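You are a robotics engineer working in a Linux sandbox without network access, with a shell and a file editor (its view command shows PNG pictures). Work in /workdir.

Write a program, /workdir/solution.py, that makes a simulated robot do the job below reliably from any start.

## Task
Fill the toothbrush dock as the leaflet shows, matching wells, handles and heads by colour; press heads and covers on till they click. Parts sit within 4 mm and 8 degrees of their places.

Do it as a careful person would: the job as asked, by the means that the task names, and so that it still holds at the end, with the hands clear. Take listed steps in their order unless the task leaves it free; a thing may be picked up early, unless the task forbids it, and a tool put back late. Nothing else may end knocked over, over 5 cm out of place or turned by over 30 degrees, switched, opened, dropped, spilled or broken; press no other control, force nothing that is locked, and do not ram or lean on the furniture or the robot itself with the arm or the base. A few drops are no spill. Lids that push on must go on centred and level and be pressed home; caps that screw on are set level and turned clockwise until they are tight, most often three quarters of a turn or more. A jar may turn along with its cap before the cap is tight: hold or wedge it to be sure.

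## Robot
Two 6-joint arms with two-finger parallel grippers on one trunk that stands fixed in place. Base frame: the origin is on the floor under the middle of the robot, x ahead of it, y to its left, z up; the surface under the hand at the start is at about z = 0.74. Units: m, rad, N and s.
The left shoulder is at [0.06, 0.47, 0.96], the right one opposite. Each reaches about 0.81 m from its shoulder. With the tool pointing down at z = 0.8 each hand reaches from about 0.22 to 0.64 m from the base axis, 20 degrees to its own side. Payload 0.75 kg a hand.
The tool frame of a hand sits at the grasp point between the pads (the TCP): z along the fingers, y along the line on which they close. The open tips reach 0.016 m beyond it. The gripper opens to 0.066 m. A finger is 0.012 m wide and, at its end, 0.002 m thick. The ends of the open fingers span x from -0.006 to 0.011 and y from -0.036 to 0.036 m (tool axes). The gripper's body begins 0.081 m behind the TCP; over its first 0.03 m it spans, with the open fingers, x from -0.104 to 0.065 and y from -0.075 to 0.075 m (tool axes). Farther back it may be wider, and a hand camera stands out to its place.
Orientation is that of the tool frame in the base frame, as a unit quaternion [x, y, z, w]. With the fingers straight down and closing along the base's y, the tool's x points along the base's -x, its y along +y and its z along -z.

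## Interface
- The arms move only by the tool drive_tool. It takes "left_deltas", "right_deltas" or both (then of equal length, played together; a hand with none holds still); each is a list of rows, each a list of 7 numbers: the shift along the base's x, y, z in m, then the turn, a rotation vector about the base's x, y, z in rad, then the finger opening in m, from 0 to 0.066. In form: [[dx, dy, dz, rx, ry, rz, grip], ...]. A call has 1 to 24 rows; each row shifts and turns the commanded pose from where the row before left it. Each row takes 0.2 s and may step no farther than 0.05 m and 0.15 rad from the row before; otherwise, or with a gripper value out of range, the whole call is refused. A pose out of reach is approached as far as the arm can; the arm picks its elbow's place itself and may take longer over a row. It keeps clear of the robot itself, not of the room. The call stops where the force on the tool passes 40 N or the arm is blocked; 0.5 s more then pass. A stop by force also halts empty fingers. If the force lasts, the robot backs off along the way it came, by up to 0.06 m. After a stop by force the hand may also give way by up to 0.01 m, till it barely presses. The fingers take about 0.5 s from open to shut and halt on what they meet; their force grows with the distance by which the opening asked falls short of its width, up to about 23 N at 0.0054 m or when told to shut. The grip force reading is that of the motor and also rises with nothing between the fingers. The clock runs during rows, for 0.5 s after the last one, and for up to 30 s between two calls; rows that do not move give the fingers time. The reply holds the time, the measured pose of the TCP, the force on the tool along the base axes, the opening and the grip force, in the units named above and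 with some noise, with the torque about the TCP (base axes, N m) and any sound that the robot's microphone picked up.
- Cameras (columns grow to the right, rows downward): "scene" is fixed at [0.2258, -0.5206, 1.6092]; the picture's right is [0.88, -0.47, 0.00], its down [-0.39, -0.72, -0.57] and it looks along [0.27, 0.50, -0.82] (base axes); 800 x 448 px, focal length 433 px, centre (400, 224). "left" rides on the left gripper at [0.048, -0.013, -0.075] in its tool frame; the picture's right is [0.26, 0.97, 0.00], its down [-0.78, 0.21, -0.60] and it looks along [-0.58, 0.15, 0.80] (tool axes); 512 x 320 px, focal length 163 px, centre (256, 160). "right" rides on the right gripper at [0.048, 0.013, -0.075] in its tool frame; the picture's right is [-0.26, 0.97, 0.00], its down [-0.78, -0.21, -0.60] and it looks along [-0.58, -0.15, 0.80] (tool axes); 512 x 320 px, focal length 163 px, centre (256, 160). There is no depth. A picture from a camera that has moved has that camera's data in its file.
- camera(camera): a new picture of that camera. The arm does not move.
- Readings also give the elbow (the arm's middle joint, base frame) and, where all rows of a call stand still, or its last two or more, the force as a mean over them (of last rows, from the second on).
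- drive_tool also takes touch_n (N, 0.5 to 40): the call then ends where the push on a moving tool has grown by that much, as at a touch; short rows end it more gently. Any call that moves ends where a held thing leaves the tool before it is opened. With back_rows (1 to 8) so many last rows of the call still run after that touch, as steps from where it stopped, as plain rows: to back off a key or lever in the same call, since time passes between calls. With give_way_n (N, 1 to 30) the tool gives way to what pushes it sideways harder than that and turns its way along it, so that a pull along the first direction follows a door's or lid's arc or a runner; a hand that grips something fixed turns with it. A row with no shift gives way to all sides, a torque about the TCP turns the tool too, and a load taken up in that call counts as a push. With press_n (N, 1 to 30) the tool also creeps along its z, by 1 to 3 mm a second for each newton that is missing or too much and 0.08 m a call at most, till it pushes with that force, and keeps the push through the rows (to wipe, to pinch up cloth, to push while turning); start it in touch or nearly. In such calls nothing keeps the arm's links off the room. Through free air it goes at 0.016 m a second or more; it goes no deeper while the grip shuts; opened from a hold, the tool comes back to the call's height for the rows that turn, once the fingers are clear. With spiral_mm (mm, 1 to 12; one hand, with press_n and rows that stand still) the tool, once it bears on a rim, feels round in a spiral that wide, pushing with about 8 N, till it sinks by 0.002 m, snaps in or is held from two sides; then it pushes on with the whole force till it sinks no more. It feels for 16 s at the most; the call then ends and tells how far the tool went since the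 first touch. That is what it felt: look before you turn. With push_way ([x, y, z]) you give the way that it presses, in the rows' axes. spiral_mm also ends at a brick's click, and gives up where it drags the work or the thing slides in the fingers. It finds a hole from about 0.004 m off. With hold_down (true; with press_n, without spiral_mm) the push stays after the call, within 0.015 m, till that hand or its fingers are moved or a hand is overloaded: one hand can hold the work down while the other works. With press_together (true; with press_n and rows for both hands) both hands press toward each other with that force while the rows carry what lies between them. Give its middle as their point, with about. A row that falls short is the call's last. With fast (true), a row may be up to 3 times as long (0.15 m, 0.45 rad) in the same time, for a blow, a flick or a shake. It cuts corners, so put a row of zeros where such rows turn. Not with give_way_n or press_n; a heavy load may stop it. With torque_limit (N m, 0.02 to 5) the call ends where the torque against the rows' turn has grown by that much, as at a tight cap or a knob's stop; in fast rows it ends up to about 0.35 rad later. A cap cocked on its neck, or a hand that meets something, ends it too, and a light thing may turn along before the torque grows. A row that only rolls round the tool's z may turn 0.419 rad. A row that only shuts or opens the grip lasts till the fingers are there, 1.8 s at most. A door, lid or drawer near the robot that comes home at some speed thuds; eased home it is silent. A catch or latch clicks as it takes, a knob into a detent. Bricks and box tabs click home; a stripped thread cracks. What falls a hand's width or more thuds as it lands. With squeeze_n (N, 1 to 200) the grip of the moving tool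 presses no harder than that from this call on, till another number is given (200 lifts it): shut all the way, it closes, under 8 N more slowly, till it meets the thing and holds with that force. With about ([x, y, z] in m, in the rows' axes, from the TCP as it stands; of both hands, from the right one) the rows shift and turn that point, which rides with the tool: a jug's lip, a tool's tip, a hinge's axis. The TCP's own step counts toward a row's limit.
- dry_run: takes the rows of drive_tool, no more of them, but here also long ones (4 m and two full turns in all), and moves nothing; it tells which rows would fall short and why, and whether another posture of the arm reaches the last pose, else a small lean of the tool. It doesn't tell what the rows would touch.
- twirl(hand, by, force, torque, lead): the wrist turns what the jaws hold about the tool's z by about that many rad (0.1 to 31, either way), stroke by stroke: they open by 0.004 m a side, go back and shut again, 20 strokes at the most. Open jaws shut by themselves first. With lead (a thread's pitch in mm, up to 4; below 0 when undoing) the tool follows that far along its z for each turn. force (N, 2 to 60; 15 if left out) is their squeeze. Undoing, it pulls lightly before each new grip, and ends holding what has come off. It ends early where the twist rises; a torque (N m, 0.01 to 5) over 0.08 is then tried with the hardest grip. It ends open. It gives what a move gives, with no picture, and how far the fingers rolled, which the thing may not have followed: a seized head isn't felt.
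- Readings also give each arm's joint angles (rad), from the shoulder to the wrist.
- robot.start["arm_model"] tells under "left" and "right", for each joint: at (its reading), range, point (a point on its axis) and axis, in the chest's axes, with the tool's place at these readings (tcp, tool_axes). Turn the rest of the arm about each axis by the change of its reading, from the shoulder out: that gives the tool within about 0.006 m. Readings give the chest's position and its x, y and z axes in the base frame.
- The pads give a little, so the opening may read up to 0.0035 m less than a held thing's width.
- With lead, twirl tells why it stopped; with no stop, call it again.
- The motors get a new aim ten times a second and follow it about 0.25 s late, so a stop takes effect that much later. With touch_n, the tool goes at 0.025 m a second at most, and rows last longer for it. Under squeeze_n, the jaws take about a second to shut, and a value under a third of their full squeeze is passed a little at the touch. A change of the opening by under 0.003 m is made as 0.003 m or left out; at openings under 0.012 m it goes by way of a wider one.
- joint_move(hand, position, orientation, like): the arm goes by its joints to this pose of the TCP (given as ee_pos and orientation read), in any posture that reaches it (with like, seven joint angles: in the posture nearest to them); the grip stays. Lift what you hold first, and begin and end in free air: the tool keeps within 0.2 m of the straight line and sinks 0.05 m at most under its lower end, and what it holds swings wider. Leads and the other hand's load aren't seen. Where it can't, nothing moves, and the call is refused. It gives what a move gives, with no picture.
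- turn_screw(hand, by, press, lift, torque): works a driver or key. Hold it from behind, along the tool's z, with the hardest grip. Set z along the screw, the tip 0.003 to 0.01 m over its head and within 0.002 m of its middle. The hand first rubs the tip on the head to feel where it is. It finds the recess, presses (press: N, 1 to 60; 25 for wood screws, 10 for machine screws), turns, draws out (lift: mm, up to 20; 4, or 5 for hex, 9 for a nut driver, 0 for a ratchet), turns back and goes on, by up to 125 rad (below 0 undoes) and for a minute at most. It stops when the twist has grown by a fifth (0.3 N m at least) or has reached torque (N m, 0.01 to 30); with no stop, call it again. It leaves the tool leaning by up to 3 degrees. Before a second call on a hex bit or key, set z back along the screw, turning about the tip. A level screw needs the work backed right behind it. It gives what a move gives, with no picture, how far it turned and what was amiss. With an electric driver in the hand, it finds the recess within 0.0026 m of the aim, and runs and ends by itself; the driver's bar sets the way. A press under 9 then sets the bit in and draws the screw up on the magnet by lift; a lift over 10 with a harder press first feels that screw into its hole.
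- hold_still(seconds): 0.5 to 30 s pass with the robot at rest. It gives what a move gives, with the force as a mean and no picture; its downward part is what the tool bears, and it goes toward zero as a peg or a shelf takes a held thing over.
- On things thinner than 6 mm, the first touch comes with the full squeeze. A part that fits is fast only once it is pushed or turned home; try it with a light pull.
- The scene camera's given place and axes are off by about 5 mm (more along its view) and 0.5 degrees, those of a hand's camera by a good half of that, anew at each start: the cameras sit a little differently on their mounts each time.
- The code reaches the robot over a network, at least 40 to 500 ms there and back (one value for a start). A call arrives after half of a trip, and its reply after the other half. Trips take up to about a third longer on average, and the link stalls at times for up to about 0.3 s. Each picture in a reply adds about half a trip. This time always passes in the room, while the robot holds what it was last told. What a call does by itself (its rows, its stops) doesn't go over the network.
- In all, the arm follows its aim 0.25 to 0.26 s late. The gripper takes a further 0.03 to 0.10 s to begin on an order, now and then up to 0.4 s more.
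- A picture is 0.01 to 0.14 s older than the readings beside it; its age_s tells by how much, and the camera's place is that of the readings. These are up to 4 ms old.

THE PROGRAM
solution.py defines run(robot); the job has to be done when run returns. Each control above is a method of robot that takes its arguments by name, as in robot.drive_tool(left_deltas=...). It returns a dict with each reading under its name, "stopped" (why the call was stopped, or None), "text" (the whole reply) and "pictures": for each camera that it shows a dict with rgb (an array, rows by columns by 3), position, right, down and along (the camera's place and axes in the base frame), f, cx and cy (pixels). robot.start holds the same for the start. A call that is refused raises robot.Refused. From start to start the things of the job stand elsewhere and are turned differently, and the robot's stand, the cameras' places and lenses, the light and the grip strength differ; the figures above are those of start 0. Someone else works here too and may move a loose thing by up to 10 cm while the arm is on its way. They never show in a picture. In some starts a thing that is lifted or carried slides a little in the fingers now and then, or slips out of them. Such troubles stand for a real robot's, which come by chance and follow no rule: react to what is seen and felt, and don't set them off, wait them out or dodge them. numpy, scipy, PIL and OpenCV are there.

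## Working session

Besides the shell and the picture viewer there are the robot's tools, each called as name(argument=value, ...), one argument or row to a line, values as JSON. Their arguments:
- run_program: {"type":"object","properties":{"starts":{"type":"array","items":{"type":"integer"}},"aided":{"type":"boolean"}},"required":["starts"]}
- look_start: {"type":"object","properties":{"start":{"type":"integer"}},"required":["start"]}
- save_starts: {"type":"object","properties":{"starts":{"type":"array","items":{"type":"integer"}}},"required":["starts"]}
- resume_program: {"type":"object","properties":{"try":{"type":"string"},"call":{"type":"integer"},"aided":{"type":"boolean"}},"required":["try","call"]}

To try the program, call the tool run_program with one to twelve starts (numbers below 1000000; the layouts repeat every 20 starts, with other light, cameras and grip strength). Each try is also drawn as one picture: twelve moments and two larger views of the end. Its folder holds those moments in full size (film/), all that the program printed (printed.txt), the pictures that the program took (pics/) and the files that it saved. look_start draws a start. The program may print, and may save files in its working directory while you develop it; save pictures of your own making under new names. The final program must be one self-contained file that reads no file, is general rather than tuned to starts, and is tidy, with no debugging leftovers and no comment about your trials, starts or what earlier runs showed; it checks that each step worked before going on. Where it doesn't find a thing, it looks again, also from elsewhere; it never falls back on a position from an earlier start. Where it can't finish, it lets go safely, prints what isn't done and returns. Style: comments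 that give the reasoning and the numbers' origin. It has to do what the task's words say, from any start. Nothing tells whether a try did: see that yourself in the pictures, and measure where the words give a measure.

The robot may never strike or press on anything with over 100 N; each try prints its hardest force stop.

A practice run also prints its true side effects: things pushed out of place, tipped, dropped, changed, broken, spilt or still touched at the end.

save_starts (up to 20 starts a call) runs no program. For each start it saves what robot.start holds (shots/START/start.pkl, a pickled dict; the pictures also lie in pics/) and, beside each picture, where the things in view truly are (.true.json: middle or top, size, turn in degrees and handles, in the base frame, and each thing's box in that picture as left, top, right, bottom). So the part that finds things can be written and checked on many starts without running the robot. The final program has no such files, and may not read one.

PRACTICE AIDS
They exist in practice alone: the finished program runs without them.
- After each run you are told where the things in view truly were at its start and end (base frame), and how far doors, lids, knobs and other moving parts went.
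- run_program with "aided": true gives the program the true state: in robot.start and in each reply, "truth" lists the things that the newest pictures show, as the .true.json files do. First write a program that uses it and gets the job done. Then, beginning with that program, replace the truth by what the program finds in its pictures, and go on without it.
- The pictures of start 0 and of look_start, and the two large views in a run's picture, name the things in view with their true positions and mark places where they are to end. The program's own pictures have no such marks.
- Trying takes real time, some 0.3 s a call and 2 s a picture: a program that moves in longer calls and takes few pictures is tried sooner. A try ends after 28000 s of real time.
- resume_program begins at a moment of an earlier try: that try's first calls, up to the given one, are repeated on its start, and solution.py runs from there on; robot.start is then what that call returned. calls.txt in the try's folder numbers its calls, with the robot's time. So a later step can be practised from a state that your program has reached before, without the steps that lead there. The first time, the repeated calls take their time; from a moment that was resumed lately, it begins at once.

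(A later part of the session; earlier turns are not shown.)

```bash
cd /workdir; cat src/e_motion.py; cat work/p_all.py; cat work/dev.py; cat build.py
```

```text
# ---------------------------------------------------------------- moving the arms

# Each joint sags by SAG times the torque of a kilogram at the elbow, at the wrist and in the hand (rad per kg m), and
# friction stops it short of its command by PLAY and a share of that sag. Fitted to commands and readings; what is left
# is random, about 0.003 rad a joint or 1 mm at the tool.
SAG = np.array([[0, 0, 0], [15, 8, 28], [0, 24, 12], [0, 0, 77], [0, 0, 36], [0, 0, 0]]) * 1e-3
PLAY = np.array([5.2, 2.8, 6.3, 3.7, 3.7, 5.3]) * 1e-3
PLAY_SHARE = np.array([0, 0.51, 0.23, 0.1, 0.1, 0])
# The joints' stiffness (N m per rad), from the force readings while pressing on the table.
STIFFNESS = np.array([85, 240, 215, 50, 100, 50])
# drive_tool's limits, less a tenth.
ROWS, ROW_SHIFT, ROW_TURN = 24, 0.045, 0.135
# The wrist pitches through its straight posture between these angles: five rows, none of which ends or halves there.
WRIST_BAND = np.array([-0.25, 0.2])


def sag(hand, q):
    _, axes, points, ways = chain(hand, q)
    masses = np.array([points[2], points[3], points[3] + 0.1 * axes[:, 2]])
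    return np.einsum("jmk,jk,jm->j", np.cross(masses - points[:, None], -UP), ways, SAG)


def play(hand, q):
    return PLAY + PLAY_SHARE * np.abs(sag(hand, q))


def legs(start, end):
    """The postures between which the joints move evenly. In the straight wrist two axes coincide, and rows, which
    steer the tool, no longer steer the joints; so the wrist pitches through that posture while all else waits."""
    if start[4] * np.sign(end[4]) > 0.15:
        return [start, end]
    band = np.tile(start + (end - start) * np.clip(start[4] / (start[4] - end[4] + 1e-9), 0, 1), (2, 1))
    band[:, 4] = np.clip(np.sign(end[4]) * WRIST_BAND, *sorted([start[4], end[4]]))
    return [start, *band, end]


class Rig:
    """The two arms. Poses are given as the joint readings wanted; drive_tool's rows add to the last command, so the
    command is tracked here, as joint angles too."""

    def __init__(self, robot):
        self.robot = robot
        self.joints, self.widths, self.command, self.grey = {}, {}, {}, {}
        self.grip = dict.fromkeys(SIDE, OPEN)
        self.adrift = set(SIDE)
        self.clicks = 0
        self.trim = {hand: np.zeros(6) for hand in SIDE}
        self.offset = {hand: np.zeros(3) for hand in SIDE}
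        self.note(robot.start)

    def note(self, reply):
        self.reply = reply
        self.clicks += any(sound in str(reply.get("heard")) for sound in ("snap", "click"))
        for hand in SIDE:
            axes = Rotation.from_quat(reply[hand + "_orientation"]).as_matrix()
            self.joints[hand] = refine_joints(hand, np.delete(reply[hand + "_joint angles"], 2),
                                              reply[hand + "_ee_pos"] + self.offset[hand], axes, (0.001, 0.2 * MM, 0.0015))
            self.widths[hand] = reply[hand + "_width"]

    def look(self, *cameras):
        """New views. A hand's picture tells its pose more finely than the readings, whose offset is learnt here."""
        pictures = {camera: self.robot.camera(camera=camera)["pictures"][camera] for camera in cameras}
        for hand in set(cameras) & set(SIDE):
            (position, axes), (offset, mount) = given_pose(pictures[hand]), camera_mount(hand)
            axes = axes @ mount.T
            position = position - axes @ offset
            self.joints[hand] = refine_joints(hand, self.joints[hand], position, axes, (0.01, 0.05 * MM, 1e-4))
            self.offset[hand] += 0.3 * (position - self.reply[hand + "_ee_pos"] - self.offset[hand])
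        views = [View(camera, pictures[camera], self.joints, self.widths, self.grey.get(camera)) for camera in cameras]
        self.grey.update({view.camera: view.grey for view in views})
        return views

    def rest(self, hand, q):
        """The command that holds the arm at q with no help from friction, so that it does not creep."""
        return q - sag(hand, q) - self.trim[hand]

    def anchor(self, hand, q):
        """Goes to q by joint_move, which also sets the command anew."""
        command = self.rest(hand, q)
        position, axes = chain(hand, command)[:2]
        self.accept(hand, command, self.robot.joint_move(
            hand=hand, position=position.tolist(), orientation=Rotation.from_matrix(axes).as_quat().tolist(),
            like=np.insert(command, 2, 0).tolist()))
        self.adrift.discard(hand)

    def accept(self, hand, command, reply):
        """Notes a move's reply. A move that was cut short leaves the command about where the tool is."""
        self.note(reply)
        self.command[hand] = command
        if reply["stopped"] or "out of reach" in reply["text"]:
            self.command[hand] = self.joints[hand]
            self.adrift.add(hand)
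            raise Trouble(f"the {hand} arm fell short: {reply['stopped'] or 'out of reach'}")

    def send(self, hand, commands):
        """Plays joint commands, one a row, with more rows between those that lie too far apart."""
        commands = [q for leg in zip([self.command[hand], *commands], commands) for q in self.rows_between(hand, *leg, 1)]
        for first in range(0, len(commands), ROWS):
            batch = commands[first:first + ROWS]
            positions, axes = chain(hand, np.array([self.command[hand], *batch]))[:2]
            rows = np.c_[np.diff(positions, axis=0), turn_vector(axes[1:] @ np.swapaxes(axes[:-1], 1, 2)),
                         np.full(len(batch), self.grip[hand])]
            self.accept(hand, batch[-1], self.robot.drive_tool(**{hand + "_deltas": rows.tolist()}))

    def rows_between(self, hand, start, end, pace):
        """Joint angles on the straight way in joint space, at most `pace` times a full row apart."""
        positions, axes = chain(hand, np.linspace(start, end, 9))[:2]
        turns = turn_vector(axes[1:] @ np.swapaxes(axes[:-1], 1, 2))
        need = max(np.linalg.norm(np.diff(positions, axis=0), axis=1).max() / ROW_SHIFT,
                   np.linalg.norm(turns, axis=1).max() / ROW_TURN, np.abs(end - start).max() / 8 / 0.2)
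        return list(np.linspace(start, end, int(8 * need / pace) + 2)[1:])

    def glide(self, hand, path, pace=0.7, learn=True):
        """Follows joint waypoints. Each joint's command leads by its play, and comes back to rest at the end."""
        commands, here = [], self.joints[hand]
        for goal in path:
            lead = play(hand, goal) * np.clip((goal - here) / 0.0008, -1, 1)
            commands += [self.rest(hand, q) + lead for q in self.rows_between(hand, here, goal, pace)]
            here = goal
        # The last row is spread over four, or the arm would swing past its goal.
        last = commands.pop()
        commands += [last + share * ((commands[-1] if commands else self.command[hand]) - last) for share in (0.4, 0.12, 0, 0)]
        self.send(hand, commands + [self.rest(hand, here)])
        if learn:
            self.trim[hand] += 0.2 * np.clip(self.joints[hand] - here, -0.005, 0.005)

    def follow(self, hand, path):
        """Follows joint waypoints through free air; tells whether the arm got there."""
        try:
            self.glide(hand, [q for leg in zip([self.joints[hand], *path], path) for q in legs(*leg)[1:]])
        except Trouble:
            if self.reply["stopped"]:
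                raise
        if np.abs(self.joints[hand] - path[-1]).max() > 0.1:
            self.adrift.add(hand)
        return hand not in self.adrift

    def push(self, hand, q, force):
        """Leans from the posture q on what the tool touches. The arm is several times stiffer one way than
        another, so press_n or a command straight down would push sideways about as hard as down and drag the dock;
        here each joint is led on by just the torque that this force needs."""
        command = self.rest(hand, q) + force @ jacobian(hand, q)[:3] / STIFFNESS
        self.send(hand, self.rows_between(hand, self.command[hand], command, 0.12) + [command])

    def haul(self, hand, path):
        """Drags something heavy along joint waypoints. The soft arm would stall some centimetres short, so each
        command leads by what the arm has lagged so far, up to 0.15 rad (about 20 N)."""
        lead = 0
        for goal in [*path, *[path[-1]] * 6]:
            command = np.clip(self.rest(hand, goal) + lead, JOINT_LOW + 0.02, JOINT_HIGH - 0.02)
            self.send(hand, self.rows_between(hand, self.command[hand], command, 0.12))
            say('  haul', (chain(hand, self.joints[hand])[0] - chain(hand, goal)[0]) * 1e3, np.array(self.reply[hand + '_contact_force']), lead * 1e3)  #dev
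            if np.linalg.norm(chain(hand, self.joints[hand])[0] - chain(hand, path[-1])[0]) < 4 * MM:
                break
            lead = lead + 0.7 * (goal - self.joints[hand])
            lead /= max(np.abs(lead).max() / 0.15, 1)
        self.push(hand, self.joints[hand], 0 * UP)

    def fingers(self, hand, width):
        self.grip[hand] = float(np.clip(width, 0, OPEN))
        self.send(hand, [self.command[hand]])
def run(robot):
    job=Job(Spy(robot))
    try:
        job.work(); job.finish()
    except Exception:
        import traceback; dbg(traceback.format_exc()); print(traceback.format_exc()[-300:])
    dump()
say=dbg
# ---- dev hooks
import pickle as _pk, time as _time
np.set_printoptions(precision=1,suppress=True,linewidth=200)
LOG=dict(views=[],moves=[],truth={},events=[])
class Spy:
    def __init__(s,robot): s._r=robot; s.start=robot.start; s.Refused=robot.Refused; s.n=0; s.keys=set(); s.truth=robot.start.get('truth',[])
    def __getattr__(s,k):
        def f(**kw):
            s.n+=1; r=getattr(s._r,k)(**kw)
            if k!='camera':
                odd=[l for l in r['text'].split('\n') if not l.startswith(('t:','left_','right_','chest','left joints','right joints','truth'))]
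                if odd: say('  !!',s.n,' | '.join(odd)[:200])
                new=set(r)-s.keys; s.keys|=new
                if new: dbg('keys',new)
            if k=='camera':
                s.truth=r.get('truth',[])
                for t in s.truth: LOG['truth'][(t['name'],tuple(t['centre']))]=t
            return r
        return f
_look,_glide=Rig.look,Rig.glide
def _l(s,*c):
    V=_look(s,*c)
    for v in V: LOG['views'].append(dict(camera=v.camera,rgb=v.rgb,f=v.focal,centre=v.centre,given=v.given,joints=v.joints,widths=v.widths,n=s.robot.n,truth=s.robot.truth))
    return V
def _g(s,hand,path,*a,**k):
    q0=s.joints[hand].copy(); tr=s.trim[hand].copy(); r=_glide(s,hand,path,*a,**k)
    LOG['moves'].append((hand,q0,np.array(path),s.joints[hand].copy(),tr,s.command[hand].copy(),s.robot.n)); return r
Rig.look,Rig.glide=_l,_g
def dump(): _pk.dump(LOG,open('log.pkl','wb'))
_lines=open('debug.txt','w')
def dbg(*a): print(*a,file=_lines,flush=True)
def say(*a): print(*a); dbg(*a)
def _check(s,*things):
    dbg('   event',len(LOG['events']))
    T=list({(t['name'],tuple(t['centre'])):t for v in LOG['views'][-3:] for t in v['truth']}.values())
    for th in things:
        p,a=s.pose(th); c=p+a*(th.length/2 if th.kind not in BOXES else th.solid.half[2])
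        cand=[t for t in T if th.kind==t['name'].split()[-1] and (th.colour not in COLOURS or th.colour in t['name'])]
        if cand:
            t=min(cand,key=lambda t:np.linalg.norm(c-t['centre'])); say('   vs truth',th,(c-t['centre'])*1e3,'tilt %.1f/%d'%(angle_between(a,UP)/DEG,t['tilt']),t['foot_top_z'],'hold',th.position*1e3 if th.hand else '')
    LOG['events'].append((len(LOG['views']),_pk.dumps(s.model.__dict__['errors']),[(t.kind,t.colour,t.position.copy(),t.axes.copy(),t.hand) for t in s.model.things]))
Job.check=_check
import glob,sys
src='\n\n'.join(open(f).read() for f in sorted(glob.glob('/workdir/src/[a-y]_*.py')))
open('/workdir/work/sol.py','w').write(src)
if len(sys.argv)>1:
    if sys.argv[1]!='final': src+='\n\n'+open('/workdir/work/dev.py').read()+''.join('\n\n'+open('/workdir/work/'+f+'.py').read() for f in sys.argv[1:] if f!='dev')
    else: src=''.join(l for l in src.splitlines(True) if not l.rstrip().endswith('#dev'))
    open('/workdir/solution.py','w').write(src)
```

```bash
cd /workdir; cat src/f_planning.py
```

```text
# ---------------------------------------------------------------- planning

# Cylinders (height, radius in mm) that enclose each part.
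BULK = {"handle": ((121, 14), (139, 2)), "head": ((68, 7.5),), "cover": ((84, 13),), "pump": ((126, 17),)}
# The heads' board has a row of pegs for covers and a row of pins for heads (x, y, height and radius in mm).
PEGS = np.array([[x, y, 19, radius] for x in (-75, -25, 25, 75) for y, radius in ((32, 10), (-32, 2))]) * MM
# In passing the hand keeps this far from things, and farther from the other arm, which the robot guards itself.
MARGIN, ARM_MARGIN = 0.02, 0.05


def strain(q):
    """How awkward a posture is: 0 if easy, infinite near a joint's end, a stretched elbow or a straight wrist."""
    room = np.concatenate([q - JOINT_LOW, JOINT_HIGH - q, q[..., 2:3] - STRAIGHT - 0.2, np.abs(q[..., 4:5]) - 0.1], -1)
    return np.where((room > 0.12).all(-1), (np.maximum(0.4 - room, 0) ** 2).sum(-1) * 12, np.inf)


class World:
    """What one arm has to keep clear of: the table, the things but those in `ignore`, what stands round the work, and
    the other arm at the postures in `others`."""

    def __init__(self, model, hand, others=(), ignore=(), extra=()):
        self.model, self.hand = model, hand
        things = [thing for thing in (*model.things, *extra) if not thing.hand and thing not in ignore]
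        self.boxes = [thing for thing in things if thing.kind in BOXES]
        rods = [[*thing.position, *thing.axes[:, 2], height * MM, radius * MM]
                for thing in things for height, radius in BULK.get(thing.kind, ())]
        rods += [[*(thing.position + thing.axes[:, :2] @ peg[:2]), *UP, *peg[2:]] for thing in things for peg in thing.pegs]
        self.rods = np.reshape(rods, (-1, 8))
        self.far, self.far_aside = free_depths(model)
        load = next((thing for thing in model.things if thing.hand == OTHER[hand]), None)
        centres, radii = arm_balls(model, OTHER[hand], np.reshape(others, (-1, 6)), OPEN, load)
        large = radii > 3 * MM
        self.balls = centres[:, large].reshape(-1, 3), np.tile(radii[large], len(centres))

    def distance(self, points):
        """From each of n points to the things; negative inside."""
        nearest = np.full(len(points), np.inf)
        for box in self.boxes:
            beyond = np.abs((points - box.position) @ box.axes - box.solid.centre) - box.solid.half
            nearest = np.minimum(nearest, np.linalg.norm(np.maximum(beyond, 0), axis=1) + np.minimum(beyond.max(1), 0))
        feet, ways, (lengths, radii) = self.rods[:, :3], self.rods[:, 3:6], self.rods[:, 6:].T
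        along = points @ ways.T - (feet * ways).sum(1)
        out = np.sqrt(np.abs(spatial.distance.cdist(points, feet, "sqeuclidean") - along ** 2)) - radii
        along = np.maximum(-along, along - lengths)
        rods = np.where((along > 0) & (out > 0), np.hypot(along, out), np.maximum(along, out))
        return np.minimum(nearest, rods.min(1, initial=np.inf))

    def room(self, points):
        """From each point to the table, the robot's own deck (to x = 0.22, 0.1 m high, as dry_run tells), the leaflet
        (0.27 m high and leaning back), and a layer of 0.12 m beside the leaflet where other things may lie."""
        x, y, height = np.moveaxis(points - TABLE * UP, -1, 0)
        deck = np.maximum(x - 0.22, height - 0.1)
        leaflet = np.maximum.reduce([self.far + 0.35 * height - x, height - 0.27, np.abs(y) - 0.33])
        beside = np.maximum.reduce([self.far_aside + 0.02 - x, height - 0.12, 0.29 - np.abs(y)])
        return np.minimum.reduce([height, deck, leaflet, beside])

    def apart(self, centres, radii):
        """From the balls of each posture to the other arm, less what its margin exceeds the usual one by."""
        centres, radii = centres[:, radii > 3 * MM], radii[radii > 3 * MM]
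        gaps = spatial.distance.cdist(centres.reshape(-1, 3), self.balls[0]) - self.balls[1]
        return (gaps.min(1, initial=np.inf).reshape(centres.shape[:2]) - radii).min(1) - ARM_MARGIN + MARGIN

    def clearance(self, q, width, load=None):
        """The least gap at each of n postures; minus infinity for those out of reach."""
        gaps, width = np.full(len(q), -np.inf), np.broadcast_to(width, len(q))
        valid = np.nonzero(~np.isnan(q).any(1))[0]
        for batch in np.array_split(valid, len(valid) // 100 + 1):
            centres, radii = arm_balls(self.model, self.hand, q[batch], width[batch], load)
            gap = np.minimum(self.distance(centres.reshape(-1, 3)).reshape(centres.shape[:2]), self.room(centres)) - radii
            gaps[batch] = np.minimum(gap.min(1), self.apart(centres, radii))
        return gaps

    def route(self, start, goal, width, load, rng):
        """Joint waypoints that keep the margin, except near the two ends, where it has to grow from what it is there;
        None if there are none. They are chosen among postures above and behind the ends and some random high ones."""
        ends = np.array([start, goal])
        spots, axes = chain(self.hand, ends)[:2]
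        gaps = self.clearance(ends, width, load)

        def roomy(q):
            need = (gaps - 1.5 * MM + 0.15 * spatial.distance.cdist(chain(self.hand, q)[0], spots)).min(1)
            return self.clearance(q, width, load) >= np.minimum(need, MARGIN)

        def free(one, other):
            return all(roomy(np.linspace(a, b, int(np.abs(b - a) @ [50, 50, 40, 20, 20, 8]) + 2)).all()
                       for a, b in itertools.pairwise(legs(one, other)))

        if free(start, goal):
            return [goal]
        nodes = []
        for q, spot, tool in zip(ends, spots, axes):
            shifts = [length * way for length in (0.04, 0.08, 0.14) for way in (UP, -tool[:, 2], UP - tool[:, 2])]
            nodes += [*solve_joints(self.hand, spot + shifts, np.tile(tool, (9, 1, 1)), q),
                      *(q + np.outer((0.15, 0.3, 0.5), [0, -1, 0.3, 0, 0, 0]))]
            nodes += [np.r_[waist, -0.4, 1.6, q[3:]] for waist in np.linspace(start[0], goal[0], 3)]
        nodes += list(start + rng.random((30, 1)) * (goal - start) + [0, -0.4, 0, 0, 0, 0] + 0.3 * rng.normal(size=(30, 6)))
        nodes = np.array(nodes)[np.isfinite(strain(np.array(nodes)))]
        nodes = np.concatenate([ends, nodes[roomy(nodes)]])
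        lengths = spatial.distance.cdist(nodes, nodes, "chebyshev") + 0.1
        checked = set()
        for _ in range(400):
            onward = csgraph.dijkstra(lengths, indices=1, return_predecessors=True)[1]
            if onward[0] < 0:
                break
            path = [0]
            while path[-1] != 1:
                path.append(onward[path[-1]])
            for one, other in zip(path, path[1:]):
                if (one, other) not in checked and not free(nodes[one], nodes[other]):
                    lengths[one, other] = lengths[other, one] = np.inf
                    break
                checked.add((one, other))
            else:
                return list(nodes[path[1:]])
        return None


# Where along its axis a part may be held (mm, the best first), and where in the tool frame its axis may lie.
GRIP_HEIGHTS = {"handle": (85, 97, 70), "head": (15, 19), "cover": (58, 68, 46, 75, 34), "pump": (78, 88, 62, 115)}
GRIP_POINTS = np.array([[2.5, 0, 3], [3.5, 0, 8.5], [4, 0, 11.5]]) * MM
# The fingers come in with this gap on each side and leave with that one, over this way; a part is lifted this high.
TAKING_GAP, LEAVING_GAP, STAND_OFF, LIFT = 5 * MM, 2.5 * MM, 0.06, 0.045


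class Hold:
    """Ways to hold a part: its foot and its axis in the tool frame, and how much each is disliked. The part's lower
    end points to the tool's +x side, where the camera sees it, or along the fingers."""

    def __init__(self, feet, ways, cost=0):
        self.feet, self.ways, self.cost = np.atleast_2d(feet), np.atleast_2d(ways), cost

    @classmethod
    def all_for(cls, kind):
        rows = [(point - height * MM * way, way, 0.1 * rank ** 2 + 0.15 * depth ** 3 + 0.5 * (slant * DEG - 0.7) ** 2)
                for rank, height in enumerate(GRIP_HEIGHTS[kind]) for depth, point in enumerate(GRIP_POINTS)
                for slant in range(20, 125, 10) for way in [-about(1, slant * DEG)[:, 2]]]
        return cls(*(np.array(column) for column in zip(*rows)))

    @classmethod
    def of(cls, part):
        return cls(part.position, part.axes[:, 2])

    def one(self, index):
        return Hold(self.feet[index], self.ways[index])

    def matches(self, part):
        """Whether the part lies in the fingers about as this hold has it, so that a plan made for it still serves."""
        return angle_between(self.ways[0], part.axes[:, 2]) < 10 * DEG and abs(Hold.of(part).heights() - self.heights()) < 0.01

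    def heights(self):
        """Where on the part the pads are."""
        return ((GRIP_POINTS[1] - self.feet) * self.ways).sum(1)

    def widths(self, part):
        return 2 * np.interp(self.heights() - 4 * MM, part.solid.z, part.solid.r.clip(0.6 * part.radius))

    def tool_poses(self, foot, way, spins):
        """The tool poses, for each hold and each spin about the part's axis, at which the part has this pose."""
        axes = frame_along(way) @ about(2, spins) @ np.swapaxes(frame_along(self.ways), 1, 2)[:, None]
        return foot - (axes @ self.feet[:, None, :, None])[..., 0], axes

    def aligned(self, axes, foot, way):
        """The tool pose nearest to these axes at which the part has this pose."""
        axes = swing(axes @ self.ways[0], way) @ axes
        return foot - axes @ self.feet[0], axes


def stances(world, part, holds, foot, way, rise, gap, spins):
    """For each hold the best posture with the part at this pose, and its cost. The same motions serve to take a part
    and to set it down: along the fingers with them open by `gap`, and up by `rise` with them shut."""
    positions, axes = holds.tool_poses(foot, way, np.arange(spins) * 2 * np.pi / spins)
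    shape, positions, axes = positions.shape[:2], positions.reshape(-1, 3), axes.reshape(-1, 3, 3)
    widths = np.repeat(holds.widths(part), spins) + 2 * gap
    q = world.model.joints_for(world.hand, positions, axes)
    awkward, tight = strain(q), np.full(len(q), np.inf)
    for back, up in ((0, 0), (0, 1), (1, 0), (0.25, 0), (0.55, 0), (0, 0.4)):
        live = np.isfinite(awkward) & (tight > -4 * MM)
        there = world.model.joints_for(world.hand, positions[live] - back * STAND_OFF * axes[live, :, 2] + up * rise * UP,
                                       axes[live], q[live])
        awkward[live] = np.maximum(awkward[live], strain(there) + 10 * (np.abs(there - q[live]).max(1) > 0.9))
        tight[live] = np.minimum(tight[live], world.clearance(there, OPEN if back == 1 else widths[live]))
    cost = awkward + (np.maximum(8 * MM - tight, 0) / (4 * MM)) ** 2 + 0.1 * q[:, 3] ** 2 + 0.03 * q[:, 5] ** 2
    cost = np.where(np.isfinite(awkward) & (tight > -4 * MM), cost, np.inf).reshape(shape)
    # Held far from its middle, a part that is not upright would swing down between the pads.
    cost += ((np.abs(holds.heights() - part.length / 2) > 0.04) * 20 * (1 - way[2]))[:, None]
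    best = np.arange(shape[0]), cost.argmin(1)
    return cost[best], q.reshape(*shape, 6)[best]


def viewpoint(world, now, points, blinds, beside):
    """A posture from which the hand's camera sees the points well: near, clear of the balls in `blinds`, at right
    angles to the direction `beside` that they are seen from already, and not far from the posture `now`."""
    # The part of the picture that the fingers leave free lies 7 to 18 degrees from the tool's z, toward its -x.
    heading, tilt, sideways, pitch, distance = (grid.ravel() for grid in np.meshgrid(
        np.arange(0, 360, 15), (30, 45, 60, 75), (-30, -10, 10, 30), (-7, -18), (0.17, 0.22, 0.28, 0.36, 0.46)))
    axes, (offset, mount) = tool_axes(heading * DEG, tilt * DEG), camera_mount(world.hand)
    sight = (axes @ about(0, sideways * DEG) @ about(1, pitch * DEG))[..., 2]
    eyes = points.mean(0) - distance[:, None] * sight
    q = world.model.joints_for(world.hand, eyes - axes @ offset, axes)
    live = np.isfinite(strain(q))
    live[live] = world.clearance(q[live], OPEN) > MARGIN + 5 * MM
    if not live.any():
        return None
    q, axes, eyes, sight, distance = q[live], axes[live], eyes[live], sight[live], distance[live]
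    rays, (centres, radii) = (points - eyes[:, None]) @ axes, hand_balls(world.hand, OPEN)
    # The picture spans 1.57 by 0.98 focal lengths to each side; a sixth of that is left as a border.
    hidden = (np.abs(rays @ mount[:, :2]) > [1.3, 0.82] * (rays @ mount[:, 2:])).any(2)
    hidden |= behind(offset, offset + rays, centres[0], radii + 4 * MM)
    lines = points[:, None] + np.linspace(0.022, 0.16, 24)[:, None] * unit(eyes[:, None] - points)[:, :, None]
    lines, shape = lines.reshape(-1, 3), lines.shape[:3]
    gaps = np.minimum(world.distance(lines), (spatial.distance.cdist(lines, blinds[0][0]) - blinds[1]).min(1))
    hidden |= gaps.reshape(shape).min(2) < 4 * MM
    cost = (8 * distance + 5 * hidden.mean(1) + 2 * (unit(sight[:, :2]) @ unit(beside[:2])) ** 2 + sight[:, 2] ** 2
            + 0.5 * strain(q) + 0.3 * np.abs(q - now).max(1))
    return q[cost.argmin()]


def hook(model, spots, ignore):
    """The hand, and its posture at the first spot, whose shut fingertips can pass all the spots most nearly upright."""
    heading, tilt = (grid.ravel() * DEG for grid in np.meshgrid(np.arange(-90, 91, 15), (0, 10, 20, 30)))
    axes, options = tool_axes(heading, tilt), []
    for hand in SIDE:
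        q = np.array([model.joints_for(hand, spot - axes @ PADS, axes) for spot in spots])
        gaps = World(model, hand, (), ignore).clearance(q.reshape(-1, 6), 0).reshape(q.shape[:2]).min(0)
        cost = np.where(gaps > 0.01, strain(q).max(0) + 2 * tilt + np.ptp(q, axis=0).max(1), np.inf)
        options.append((cost.min(), hand, q[0, cost.argmin()]))
    cost, hand, q = min(options, key=lambda option: option[0])
    return (hand, q) if cost < np.inf else None


# Heights of a part's foot over its seat (mm): the first is just clear of what it goes into or onto. The arm goes down
# from one to the next and checks that it got there, so that a part on a rim is never pushed more than 4 mm.
STAGES = {"handle": (29, 19, 2), "pump": (29, 19, 2), "head": (23, 14, 10), "cover": (82, 72, 13, 5)}
# Heights on a handle at which its head and its cover sit.
SEAT_HEIGHT = {"head": 120.7 * MM, "cover": 111.7 * MM}
# A plan that costs less than this has room everywhere and needs no awkward posture; a stop on the table costs extra.
EASY, STOP_COST = 2.5, 2
Plan = collections.namedtuple("Plan", "cost hand hold here there")


class Seat(collections.namedtuple("Seat", "kind colour carrier")):
    """The place of one part: a well of the dock, or the top of a handle."""

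    def pose(self):
        """Foot and axis of the part when it is home."""
        position, axes = self.carrier.position, self.carrier.axes
        if self.kind in SEAT_HEIGHT:
            return position + SEAT_HEIGHT[self.kind] * axes[:, 2], axes[:, 2]
        well = WELLS[self.carrier.colour.index(self.colour) if self.colour else 4]
        return position + axes @ [well, 0, BOXES["dock"][2] - WELL_DEPTH], UP

    def filling(self):
        foot, way = self.pose()
        return Thing(self.kind, self.colour, foot, frame_along(way))


class Planner:
    """Chooses the next move for one kind of part, as things stand. `whim` adds chance to the choice of hold, so that a
    move that has failed is not repeated just so."""

    def __init__(self, model, joints, kind, rng, whim):
        self.model, self.joints, self.shape = model, joints, Thing(kind, None, np.zeros(3), EYE)
        self.holds = Hold.all_for(kind)
        self.holds.cost = self.holds.cost + whim * rng.random(len(self.holds.cost))
        for part in model.things:
            if part.hand and part.kind == kind:
                self.holds = Hold(np.vstack([self.holds.feet, part.position]), np.vstack([self.holds.ways, part.axes[:, 2]]),
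                                  np.r_[self.holds.cost, EASY])
        self.taking, self.seating = functools.cache(self.taking), functools.cache(self.seating)

    def postures(self, foot, way, ignore, extra=(), rise=LIFT, gap=TAKING_GAP, spins=30):
        """For each hand the costs and postures of all holds with the part at this pose."""
        return {hand: stances(World(self.model, hand, (), ignore, extra), self.shape, self.holds, foot, way, rise, gap, spins)
                for hand in SIDE}

    def taking(self, part):
        if part.hand:
            count = len(self.holds.cost)
            return {part.hand: (np.r_[np.full(count - 1, np.inf), -EASY], [self.joints[part.hand]] * count)}
        return self.postures(part.position, part.axes[:, 2], [part])

    def hardship(self, part):
        """The cost of the easiest way to take the part."""
        return min(costs.min() for costs, _ in self.taking(part).values())

    def seating(self, seat, filled=frozenset()):
        foot, way = seat.pose()
        # A part that is on its seat but not home is in nobody's way.
        there = [part for part in self.model.things if part.kind == seat.kind and np.linalg.norm(part.position - foot) < 0.02]
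        return self.postures(foot, way, there, [other.filling() for other in filled], STAGES[seat.kind][0] * MM, LEAVING_GAP,
                             30 if filled else 90)

    def join(self, taking, setting):
        """The best hand and hold for both ends of a move."""
        plans = []
        for hand in taking:
            costs = self.holds.cost + taking[hand][0] + setting[hand][0]
            index = costs.argmin()
            plans.append(Plan(costs[index], hand, self.holds.one(index), taking[hand][1][index], setting[hand][1][index]))
        return min(plans, key=lambda plan: plan.cost)

    def order(self, seats):
        """The seats in the order to fill them: the last is the one that is easiest to reach between all the others."""
        seats, order = list(seats), []
        while len(seats) > 1:
            last = min(seats, key=lambda seat: min((self.holds.cost + costs).min() for costs, _ in
                                                   self.seating(seat, frozenset(seats) - {seat}).values()))
            seats.remove(last)
            order.insert(0, last)
        return seats + order

    def stops(self, part, near):
        """Poses in which the part can stand or lie free on the table, the best places first."""
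        spots = np.mgrid[0.33:0.57:9j, -0.42:0.42:29j, TABLE:TABLE:1j].reshape(3, -1).T
        room = World(self.model, "left", ignore=[part]).distance(spots + 0.01 * UP)
        liking = np.minimum(room, 0.1) - 0.15 * np.abs(spots[:, 1] - near[1]) - 0.15 * np.abs(spots[:, 0] - 0.42)
        for _ in range(10):
            best = liking.argmax()
            if room[best] > 0.045:
                yield spots[best], UP
            if room[best] > part.length / 2 + 0.02:
                for way in about(2, np.arange(0, 360, 60) * DEG)[..., 0]:
                    yield spots[best] + part.radius * UP - part.length / 2 * way, way
            liking[np.linalg.norm(spots - spots[best], axis=1) < 0.07] = -np.inf

    def by_stop(self, part, seat):
        """The cost of a move to a free place on the table and one from there to the seat (if there is one yet), the
        plan of the first, and the pose at the stop. Standing is liked better than lying, for it does not roll."""
        dock = next(thing for thing in self.model.things if thing.kind == "dock")
        goal = seat.pose()[0] if seat else dock.position
        stops = list(self.stops(part, (self.model.pose(part, self.joints)[0] + 2 * goal) / 3))
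        best = np.inf, None, None
        for count, stop in enumerate(sorted(stops[:30], key=lambda stop: -stop[1][2]) + stops[30:]):
            postures = self.postures(*stop, [part])
            plan = self.join(self.taking(part), postures)
            cost = plan.cost + 1 - stop[1][2] + (self.join(postures, self.seating(seat)).cost if seat else 0)
            if cost < best[0]:
                best = cost, plan, stop
            if best[0] < EASY + 0.15 * count:
                break
        return best

    def next_move(self, seats, parts):
        """The part, its seat, the plan, and the stop on the table if the plan leads to one; None if there is no way."""
        best = np.inf, None
        for rank, seat in enumerate(self.order(seats)):
            plans = sorted(((self.join(self.taking(part), self.seating(seat)), part) for part in parts
                            if part.colour == seat.colour), key=lambda option: option[0].cost)
            options = [(plan.cost, (part, seat, plan, None)) for plan, part in plans]
            if plans and plans[0][0].cost > EASY + STOP_COST:
                part = min((part for _, part in plans), key=self.hardship)
                cost, plan, stop = self.by_stop(part, seat)
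                options.append((cost + STOP_COST, (part, seat, plan, stop)))
            for cost, move in options:
                if cost + 4 * rank < best[0]:
                    best = cost + 4 * rank, move
            if best[0] < 4 * (rank + 1) + EASY:
                break
        return best[1]
```

```bash
cd /workdir; grep -v "settle\|keys\|revise" runs/023_start46/debug.txt | cut -c1-190 | sed -n 1,150p
```

```text
board 0.5601577162742615
    board [511.6 352.  740. ] [0. 0. 1.] 288.0 387.0
board 0.4830337166786194
    board [ 518.  -217.6  740. ] [0. 0. 1.] 214.0 382.0
blue handle strength 0.49 [549.1 356.8 742.3] [0. 0. 1.]
    blue handle [548.2 356.5 748. ] [ 0. -0.  1.] 584.0 836.0
pink handle strength 0.73 [551.9 429.7 740.9] [ 0. -0.  1.]
    pink handle [549.1 428.1 748.4] [ 0. -0.  1.] 620.0 716.0
green handle strength 0.68 [551.  283.2 741.1] [-0.1 -0.   1. ]
    green handle [548.9 284.  748. ] [-0. -0.  1.] 708.0 837.0
yellow handle strength 0.75 [486.1 319.6 740.7] [-0.  -0.1  1. ]
    yellow handle [483.  319.2 748.1] [ 0. -0.  1.] 678.0 821.0
pump strength 0.54 [462.6 618.9 756.5] [-0.  -1.   0.1]
    pump [460.6 617.7 750.7] [ 0.  -1.   0.1] 168.0 304.0
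    pump [463.  473.7 757.9] [-0.  1.  0.] 378.0 425.0
blue head strength 0.54 [ 496.2 -192.2  746.1] [-0.1  0.1  1. ]
    blue head [ 494.7 -190.8  748.1] [-0.  0.  1.] 178.0 214.0
pink head strength 0.71 [ 495.  -288.6  747.9] [-0.  -0.1  1. ]
    pink head [ 494.4 -289.8  748.4] [0. 0. 1.] 198.0 227.0
green head strength 0.61 [ 495.9 -140.8  745.9] [-0.1  0.   1. ]
    green head [ 494.9 -140.8  748.1] [-0. -0.  1.] 217.0 253.0
yellow head strength 0.82 [ 495.6 -239.5  745.9] [-0. -0.  1.]
    yellow head [ 494.5 -240.4  748.3] [ 0. -0.  1.] 231.0 245.0
cover strength 0.81 [ 540.7 -263.1  769.1] [-0.1  1.  -0.2]
    cover [ 540.9 -263.6  761.3] [-0.1  1.  -0. ] 420.0 523.0
    cover [ 531.9 -174.6  751.8] [ 0.1 -1.   0.1] 243.0 352.0
cover strength 0.66 [ 533.6 -373.1  761.6] [ 0.  1. -0.]
    cover [ 533.6 -374.7  752.9] [0.  1.  0.1] 414.0 520.0
    cover [ 536.2 -283.   759.8] [-0. -1. -0.] 285.0 404.0
cover strength 0.60 [ 466.8 -282.9  761.1] [ 0.2 -1.  -0.1]
    cover [ 464.3 -288.5  765. ] [ 0.2 -1.  -0.2] 452.0 532.0
    cover [ 483.4 -375.   752.7] [-0.2  1.   0.1] 275.0 410.0
cover strength 0.57 [ 441.9 -372.7  761.5] [-0.2  1.  -0.1]
    cover [ 443.5 -374.   754. ] [-0.3  1.  -0. ] 356.0 397.0
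    cover [ 419.4 -283.4  753.5] [ 0.3 -1.   0. ] 240.0 311.0
  worst fit 0.67 afresh True
survey t 77 16 things; missing []
fit blue handle left t 77 cost 0.40 slant 40 [64.9  0.  77.3] q [ 0.5  0.9  1.   0.   0.6 -0. ]
  look blue handle [187 229] | low:
   event 0
   vs truth blue handle [6.5 0.8 1. ] tilt 0.2/0 [0.748, 0.887] hold 
  width 24.8
  look blue handle [168 217] dock [ 23 105] | low: dock [ 23 105]
   event 1
   vs truth blue handle [6.9 1.  1.2] tilt 0.3/0 [0.788, 0.928] hold [63.5  0.6 76.6]
   vs truth dock [ 6.9  0.6 -0. ] tilt 0.0/0 [0.74, 0.776] hold 
  look blue handle [163 231] dock [ 24 102] | low: dock [ 24 102]
   event 2
   vs truth blue handle [7.3 1.7 0.9] tilt 0.4/1 [0.778, 0.917] hold [63.5  0.6 76.5]
   vs truth dock [ 6.9  0.6 -0. ] tilt 0.0/0 [0.74, 0.776] hold 
  stage 19 [ 0.7  1.1 17.7] [ 0.7 -0.9 -0.7]
  stage 2 [1.4 0.3 3.3] [-0.8  0.9  0.4]
  push 4 [2.  1.4 3.2] [0.6 0.1 3.2]
  look blue handle [161 235] dock [ 61 154] | low:
   event 3
   vs truth blue handle [7.2 1.2 1.5] tilt 0.5/0 [0.752, 0.891] hold 
   vs truth dock [ 7.4  0.7 -0. ] tilt 0.0/0 [0.74, 0.776] hold 
  final [0.8 1.  1. ] tilt 0.5 clicked False
fit pink handle left t 167 cost 0.19 slant 40 [57.1  0.  68.1] q [ 0.7  0.8  1.2 -0.2  0.5  0.3]
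  look pink handle [227 255] | low: dock [ 16 104]
   event 4
   vs truth pink handle [6.5 0.5 1.7] tilt 0.2/0 [0.748, 0.887] hold 
  width 25.4
  look pink handle [160 249] dock [ 84 177] | low:
   event 5
   vs truth pink handle [ 8.8 -0.3  1.9] tilt 1.3/0 [0.788, 0.927] hold [54.   0.5 69.6]
   vs truth dock [ 7.6  1.4 -0. ] tilt 0.0/0 [0.74, 0.776] hold 
  look pink handle [156 254] dock [ 79 180] | low:
   event 6
   vs truth pink handle [8.1 1.  1.1] tilt 0.7/1 [0.78, 0.92] hold [55.3  0.4 69. ]
   vs truth dock [ 7.2  1.2 -0. ] tilt 0.0/0 [0.74, 0.776] hold 
  stage 19 [ 0.3 -0.3 19.9] [ 2.3 -2.  -1.7]
  stage 2 [-0.9  0.4  2.5] [-0.6 -0.6 -0.7]
  push 4 [-1.2  0.2  2.3] [ 1.9 -0.4  0.6]
  look pink handle [159 253] dock [110 237] | low:
   event 7
   vs truth pink handle [7.7 0.1 0.5] tilt 0.1/0 [0.752, 0.891] hold 
   vs truth dock [ 7.2  0.9 -0. ] tilt 0.0/0 [0.74, 0.776] hold 
  final [-0.2 -0.3  0. ] tilt 0.1 clicked False
fit green handle left t 225 cost 0.16 slant 30 [45.   0.  76.6] q [ 0.7  0.9  1.  -0.1  0.7  0.1]
  look green handle [224 255] | low: dock [ 39 131]
   event 8
   vs truth green handle [6.7 1.3 0.8] tilt 0.3/0 [0.748, 0.887] hold 
  width 25.5
  look green handle [185 259] dock [112 245] | low:
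   event 9
   vs truth green handle [6.9 0.7 1.1] tilt 0.3/0 [0.79, 0.929] hold [44.3 -0.5 75.5]
   vs truth dock [ 6.8  0.7 -0. ] tilt 0.0/0 [0.74, 0.776] hold 
  look green handle [177 258] dock [110 245] | low:
   event 10
   vs truth green handle [6.5 1.5 0.5] tilt 0.4/1 [0.779, 0.919] hold [44.8 -0.5 75.2]
   vs truth dock [ 6.7  0.8 -0. ] tilt 0.0/0 [0.74, 0.776] hold 
  stage 19 [-1.1  0.3 16.2] [-3.8  2.4 -1.4]
  stage 2 [ 0.3 -0.7  1.2] [ 2.2 -2.  -0.8]
  push 4 [ 0.6 -0.7  0.7] [0.3 0.2 4. ]
  look green handle [158 244] dock [135 288] | low:
   event 11
   vs truth green handle [6.8 1.1 0.5] tilt 0.0/0 [0.752, 0.891] hold 
   vs truth dock [ 6.5  0.8 -0. ] tilt 0.0/0 [0.74, 0.776] hold 
  final [ 0.4 -0.8  0. ] tilt 0.0 clicked False
fit yellow handle left t 266 cost 0.13 slant 30 [45.   0.  76.6] q [ 0.8  0.8  1.1 -0.1  0.7  0.3]
  look yellow handle [258 299] | low: dock [ 59 196]
   event 12
   vs truth yellow handle [6.8 1.2 1.1] tilt 0.2/0 [0.748, 0.887] hold 
  width 25.4
  look yellow handle [207 278] dock [120 206] | low:
   event 13
   vs truth yellow handle [6.8 0.9 0.5] tilt 0.5/0 [0.786, 0.926] hold [45.4  0.7 76.3]
   vs truth dock [ 6.3  0.7 -0. ] tilt 0.0/0 [0.74, 0.776] hold 
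  look yellow handle [196 274] dock [112 209] | low:
   event 14
   vs truth yellow handle [6.9 0.6 0.2] tilt 0.6/0 [0.779, 0.918] hold [45.   0.6 76. ]
   vs truth dock [ 6.4  0.8 -0. ] tilt 0.0/0 [0.74, 0.776] hold 
  stage 19 [-0.5  0.2 18. ] [-2.   1.4 -3.1]
  stage 2 [0.1 0.1 0.9] [-2.   1.5 -0.4]
  push 4 [0.4 1.  1. ] [-2.2  1.7  1.9]
  look yellow handle [190 252] dock [109 233] | low:
   event 15
   vs truth yellow handle [ 7.2 -0.   0.3] tilt 0.2/0 [0.752, 0.891] hold 
   vs truth dock [ 6.6  0.9 -0. ] tilt 0.0/0 [0.74, 0.776] hold 
  final [ 0.6 -0.8 -0.2] tilt 0.2 clicked False
aside cover right t 306 cost 1.19 slant 70 [46.7  0.  24.2] q [ 0.6  0.7  2.3 -0.7 -1.1  0.1] [ 360. -120.  740.] [0. 0. 1.]
  look cover [77 92] | low:
   event 16
   vs truth cover [ 4.3 -0.6  0.2] tilt 98.4/99 [0.736, 0.78] hold 
  width 23.7
  look cover [ 63 119] | low:
   event 17
   vs truth cover [8.1 4.5 5. ] tilt 1.6/1 [0.779, 0.863] hold [49.5 -0.4 20. ]
  look cover [122 175] | low:
   event 18
   vs truth cover [7.4 0.  5.3] tilt 1.2/0 [0.74, 0.824] hold 
aside cover right t 366 cost 2.90 slant 110 [58.5  0.  -8.3] q [ 1.2  1.1  0.9 -0.3  1.1  1.3] [288.  60. 753.] [1. 0. 0.]
  look cover [45 75] | low: yellow head [ 7 29]
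   event 19
   vs truth cover [ 7.2  1.5 -1. ] tilt 82.8/82 [0.74, 0.777] hold 
  width 24.2
  look cover [ 96 127] | low:
   event 20
   vs truth cover [ 6.7 -1.8 -1. ] tilt 90.7/89 [0.788, 0.815] hold [ 58.5   0.1 -15.7]
  look cover [ 90 137] | low:
   event 21
   vs truth cover [ 6.8 -1.   2.4] tilt 88.9/90 [0.737, 0.768] hold 
aside blue head right t 426 cost 0.49 slant 20 [10.   0.  26.4] q [ 1.   0.7  1.7  0.1  0.5 -0. ] [330. -30. 740.] [0. 0. 1.]
  look blue head [19 45] | low: dock [ 38 130]
   event 22
   vs truth blue head [ 7.5  1.8 -0.1] tilt 0.1/0 [0.748, 0.816] hold 
TROUBLE the blue head is not where it was
  gone blue head
blue head strength 0.55 [ 495.  -188.9  746. ] [-0. -0.  1.]
```

```bash
cd /workdir; grep -v "settle\|keys\|revise" runs/023_start46/debug.txt | cut -c1-190 | sed -n 150,300p
```

```text
blue head strength 0.55 [ 495.  -188.9  746. ] [-0. -0.  1.]
    blue head [ 494.5 -190.1  748.2] [0. 0. 1.] 161.0 204.0
  worst fit 0.62 afresh False
survey t 513 16 things; missing []
aside blue head right t 513 cost 0.43 slant 20 [10.   0.  26.4] q [ 1.   0.7  1.7  0.1  0.5 -0. ] [330. -30. 740.] [0. 0. 1.]
  look blue head [24 33] | low: yellow head [14 43]
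   event 23
   vs truth blue head [8.1 3.9 0.3] tilt 0.1/0 [0.748, 0.816] hold 
TROUBLE the blue head is not where it was
  gone blue head
blue head strength 0.56 [ 496.4 -188.8  745.8] [-0.1 -0.   1. ]
    blue head [ 494.3 -189.7  747.9] [ 0. -0.  1.] 199.0 226.0
  worst fit 0.66 afresh False
survey t 593 16 things; missing []
fit green head right t 593 cost 4.20 slant 50 [17.1  0.  15.2] q [0.8 0.9 0.9 0.  0.5 0. ]
  look green head [36 55] | low: dock [ 68 199]
   event 24
   vs truth green head [ 3.7 -2.9  0.7] tilt 0.3/0 [0.748, 0.816] hold 
  width 13.5
  look green head [40 46] green handle [71 98] | low:
   event 25
   vs truth green head [7.2 1.7 5.8] tilt 1.6/0 [0.901, 0.969] hold [16.5  0.3 13.2]
   vs truth green handle [6.8 1.2 0.4] tilt 0.1/0 [0.752, 0.891] hold 
  look green head [40 43] green handle [ 70 101] | low:
   event 26
   vs truth green head [7.  1.4 5.4] tilt 0.9/1 [0.892, 0.961] hold [16.3  0.2 13.2]
   vs truth green handle [6.7 1.2 0.4] tilt 0.0/0 [0.752, 0.891] hold 
  stage 14 [ 2.7  2.2 23.4] [-0.3  0.2  4.2]
  stage 13 [ 2.8  2.3 23.5] [2.7 3.5 2.3]
  stage 26 [ 1.   1.3 27.1] [ 3.8  4.2 -0.5]
  look green head [42 45] green handle [ 74 102] | low:
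   event 27
   vs truth green head [7.2 0.9 5.9] tilt 1.1/1 [0.894, 0.963] hold [16.2  0.2 13.6]
   vs truth green handle [6.8 1.  0.4] tilt 0.0/0 [0.752, 0.891] hold 
  look green head [40 44] green handle [ 78 105] | low:
   event 28
   vs truth green head [6.7 0.5 6. ] tilt 0.3/1 [0.891, 0.96] hold [15.9  0.2 13.8]
   vs truth green handle [6.6 1.3 0.4] tilt 0.0/0 [0.752, 0.891] hold 
  stage 14 [ 2.   2.1 24. ] [-3.7 -4.   2.8]
  stage 13 [ 2.6  2.9 24.1] [1.  1.9 3.1]
  stage 26 [ 0.7  1.2 26.1] [ 1.1  0.2 -0.5]
  look green head [40 44] green handle [ 82 104] | low:
   event 29
   vs truth green head [7.2 0.7 5.7] tilt 0.3/2 [0.893, 0.961] hold [15.8  0.2 13.9]
   vs truth green handle [6.7 1.4 0.4] tilt 0.0/0 [0.752, 0.891] hold 
  look green head [42 45] green handle [ 82 105] | low:
   event 30
   vs truth green head [7.1 0.3 5.1] tilt 0.5/2 [0.891, 0.96] hold [15.9  0.2 13.9]
   vs truth green handle [6.8 1.4 0.4] tilt 0.1/0 [0.752, 0.891] hold 
  stage 14 [ 3.   2.5 24.3] [0.7 2.7 2.8]
  stage 13 [ 2.8  2.6 24.3] [1.5 1.3 3.4]
  stage 26 [ 1.4  2.2 30.8] [3.6 3.6 0.1]
  look green head [40 44] green handle [ 76 103] | low:
   event 31
   vs truth green head [7.  1.1 5.2] tilt 0.7/2 [0.897, 0.965] hold [15.9  0.2 14.3]
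   vs truth green handle [6.8 1.5 0.4] tilt 0.1/0 [0.752, 0.891] hold 
  look green head [41 43] green handle [ 82 106] | low:
   event 32
   vs truth green head [7.4 1.3 5.7] tilt 0.6/1 [0.891, 0.96] hold [15.9  0.2 14. ]
   vs truth green handle [6.9 1.4 0.4] tilt 0.1/0 [0.752, 0.891] hold 
  stage 14 [ 2.9  2.2 24.3] [0.8 1.3 3.7]
  stage 13 [ 2.4  1.9 24.3] [2.4 3.  3.7]
  stage 26 [ 0.8  0.5 27.2] [4.9 4.3 0.7]
TROUBLE the green head does not go in
  worst fit 0.64 afresh False
survey t 799 16 things; missing []
fit green head right t 799 cost 1.30 slant 49 [15.8  0.2 14.2] q [ 0.8  0.9  0.8 -0.   0.5  0.1]
  look green head [40 46] green handle [ 76 104] | low:
   event 33
   vs truth green head [6.8 0.6 4.4] tilt 0.6/1 [0.896, 0.965] hold [16.2  0.2 13.6]
   vs truth green handle [6.7 1.1 0.3] tilt 0.1/0 [0.752, 0.891] hold 
  look green head [39 45] green handle [ 83 108] | low:
   event 34
   vs truth green head [6.6 1.1 4.8] tilt 0.4/1 [0.891, 0.96] hold [16.   0.2 13.6]
   vs truth green handle [6.7 1.5 0.3] tilt 0.1/0 [0.752, 0.891] hold 
  stage 14 [ 4.   1.2 22.7] [4.2 2.3 2.7]
  stage 13 [ 3.1  0.9 22.9] [-3.4 -4.4  3.6]
  stage 26 [ 1.3 -0.4 23.3] [ 0.6 -0.1 -1.3]
  look green head [39 46] green handle [ 83 109] | low: dock [ 4 16]
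   event 35
   vs truth green head [6.4 0.8 4.7] tilt 0.2/2 [0.89, 0.959] hold [15.9  0.2 14. ]
   vs truth green handle [6.7 1.6 0.3] tilt 0.1/0 [0.752, 0.891] hold 
  look green head [42 46] green handle [ 79 109] | low: dock [ 4 16]
   event 36
   vs truth green head [6.7 0.8 4.7] tilt 1.5/2 [0.891, 0.959] hold [16.2  0.2 13.7]
   vs truth green handle [6.7 1.3 0.3] tilt 0.1/0 [0.752, 0.891] hold 
  stage 14 [ 1.8  1.3 23.2] [1.7 0.6 0.2]
  stage 13 [ 1.8  1.8 23.2] [-1.2 -0.8  1.5]
  stage 26 [ 1.3  0.4 26.3] [4.6 5.3 0.6]
  look green head [39 46] green handle [ 79 105] | low:
   event 37
   vs truth green head [6.9 1.5 5.2] tilt 0.1/1 [0.894, 0.962] hold [15.9  0.2 13.9]
   vs truth green handle [6.8 1.7 0.3] tilt 0.1/0 [0.752, 0.891] hold 
  look green head [40 44] green handle [ 85 110] | low: dock [ 6 18]
   event 38
   vs truth green head [7.2 0.4 4.7] tilt 0.9/1 [0.892, 0.96] hold [15.8  0.2 14.2]
   vs truth green handle [6.9 1.5 0.3] tilt 0.1/0 [0.752, 0.891] hold 
  stage 14 [ 2.7  2.7 23.6] [0.1 1.  4.3]
  stage 13 [ 1.4  2.6 23.6] [-4.6 -5.1  3.4]
  stage 26 [ 1.2  0.4 27.2] [2.1 3.4 0.9]
  look green head [39 43] green handle [ 83 107] | low: dock [ 4 17]
   event 39
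   vs truth green head [7.  0.3 4.8] tilt 0.1/3 [0.894, 0.963] hold [15.6  0.3 14.1]
   vs truth green handle [7.  1.8 0.3] tilt 0.1/0 [0.752, 0.891] hold 
  look green head [42 44] green handle [ 86 110] | low: dock [ 5 18]
   event 40
   vs truth green head [7.6 1.6 4.8] tilt 1.7/3 [0.891, 0.96] hold [15.7  0.3 14.4]
   vs truth green handle [6.9 2.  0.3] tilt 0.1/0 [0.752, 0.891] hold 
  stage 14 [ 2.3  2.4 23.6] [-0.6 -1.1  4.4]
  stage 13 [ 2.1  2.5 23.6] [1.2 0.9 4.5]
  stage 26 [ 0.6  1.2 27. ] [ 1.2  1.1 -0.1]
TROUBLE the green head does not go in
  worst fit 0.65 afresh False
survey t 976 16 things; missing []
fit green head right t 976 cost 1.22 slant 50 [16.1  0.2 14. ] q [ 0.8  0.9  0.9  0.1  0.5 -0. ]
  look green head [41 44] green handle [ 82 104] | low: dock [ 5 16]
   event 41
   vs truth green head [7.  1.2 4.9] tilt 0.4/1 [0.897, 0.965] hold [16.3  0.2 13.7]
   vs truth green handle [6.7 1.7 0.3] tilt 0.2/0 [0.752, 0.891] hold 
  look green head [43 44] green handle [ 86 111] | low:
   event 42
   vs truth green head [6.8 1.  4.8] tilt 0.8/2 [0.891, 0.96] hold [16.1  0.2 13.5]
   vs truth green handle [6.7 1.7 0.3] tilt 0.2/0 [0.752, 0.891] hold 
  stage 14 [ 1.3  2.5 22.8] [-0.4 -0.2  4.3]
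  stage 13 [ 1.6  2.3 22.9] [2.2 2.1 3.7]
  stage 26 [-0.3 -0.4 24.9] [-3.9 -3.4 -0.8]
  look green head [43 47] green handle [ 76 106] | low:
   event 43
   vs truth green head [6.9 1.6 5.2] tilt 1.1/2 [0.893, 0.961] hold [16.1  0.2 13.5]
   vs truth green handle [6.9 0.6 0.3] tilt 0.2/0 [0.752, 0.891] hold 
  look green head [44 45] green handle [ 79 108] | low:
   event 44
   vs truth green head [7.  1.1 5. ] tilt 0.8/1 [0.891, 0.959] hold [16.2  0.2 13.6]
   vs truth green handle [ 6.5  0.6 -0.8] tilt 0.2/0 [0.752, 0.891] hold 
  stage 14 [ 1.8  1.2 23.4] [-3.2 -3.9  2. ]
  stage 13 [ 2.2  1.9 23.3] [-1.4 -1.4  4.9]
  stage 26 [ 0.4  1.1 25.2] [4.9 5.2 0.3]
  look green head [43 45] green handle [ 72 105] | low:
   event 45
   vs truth green head [6.8 1.2 4.8] tilt 0.9/1 [0.893, 0.961] hold [16.2  0.2 13.3]
   vs truth green handle [6.9 0.5 0.2] tilt 0.2/0 [0.752, 0.891] hold 
  look green head [43 44] green handle [ 79 108] | low:
   event 46
   vs truth green head [6.7 1.5 5.7] tilt 0.1/1 [0.891, 0.959] hold [16.2  0.2 13.3]
   vs truth green handle [6.8 0.7 0.2] tilt 0.2/0 [0.752, 0.891] hold 
  stage 14 [ 2.8  1.4 24.3] [-3.2 -2.   2.9]
  stage 13 [ 3.   1.6 24.4] [-0.1 -0.5  4.9]
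  stage 26 [ 0.2  0.8 26.9] [ 1.1  0.4 -0.5]
  look green head [42 46] green handle [ 74 105] | low:
   event 47
   vs truth green head [7.5 2.  5.5] tilt 1.5/2 [0.893, 0.962] hold [16.2  0.2 13.4]
```

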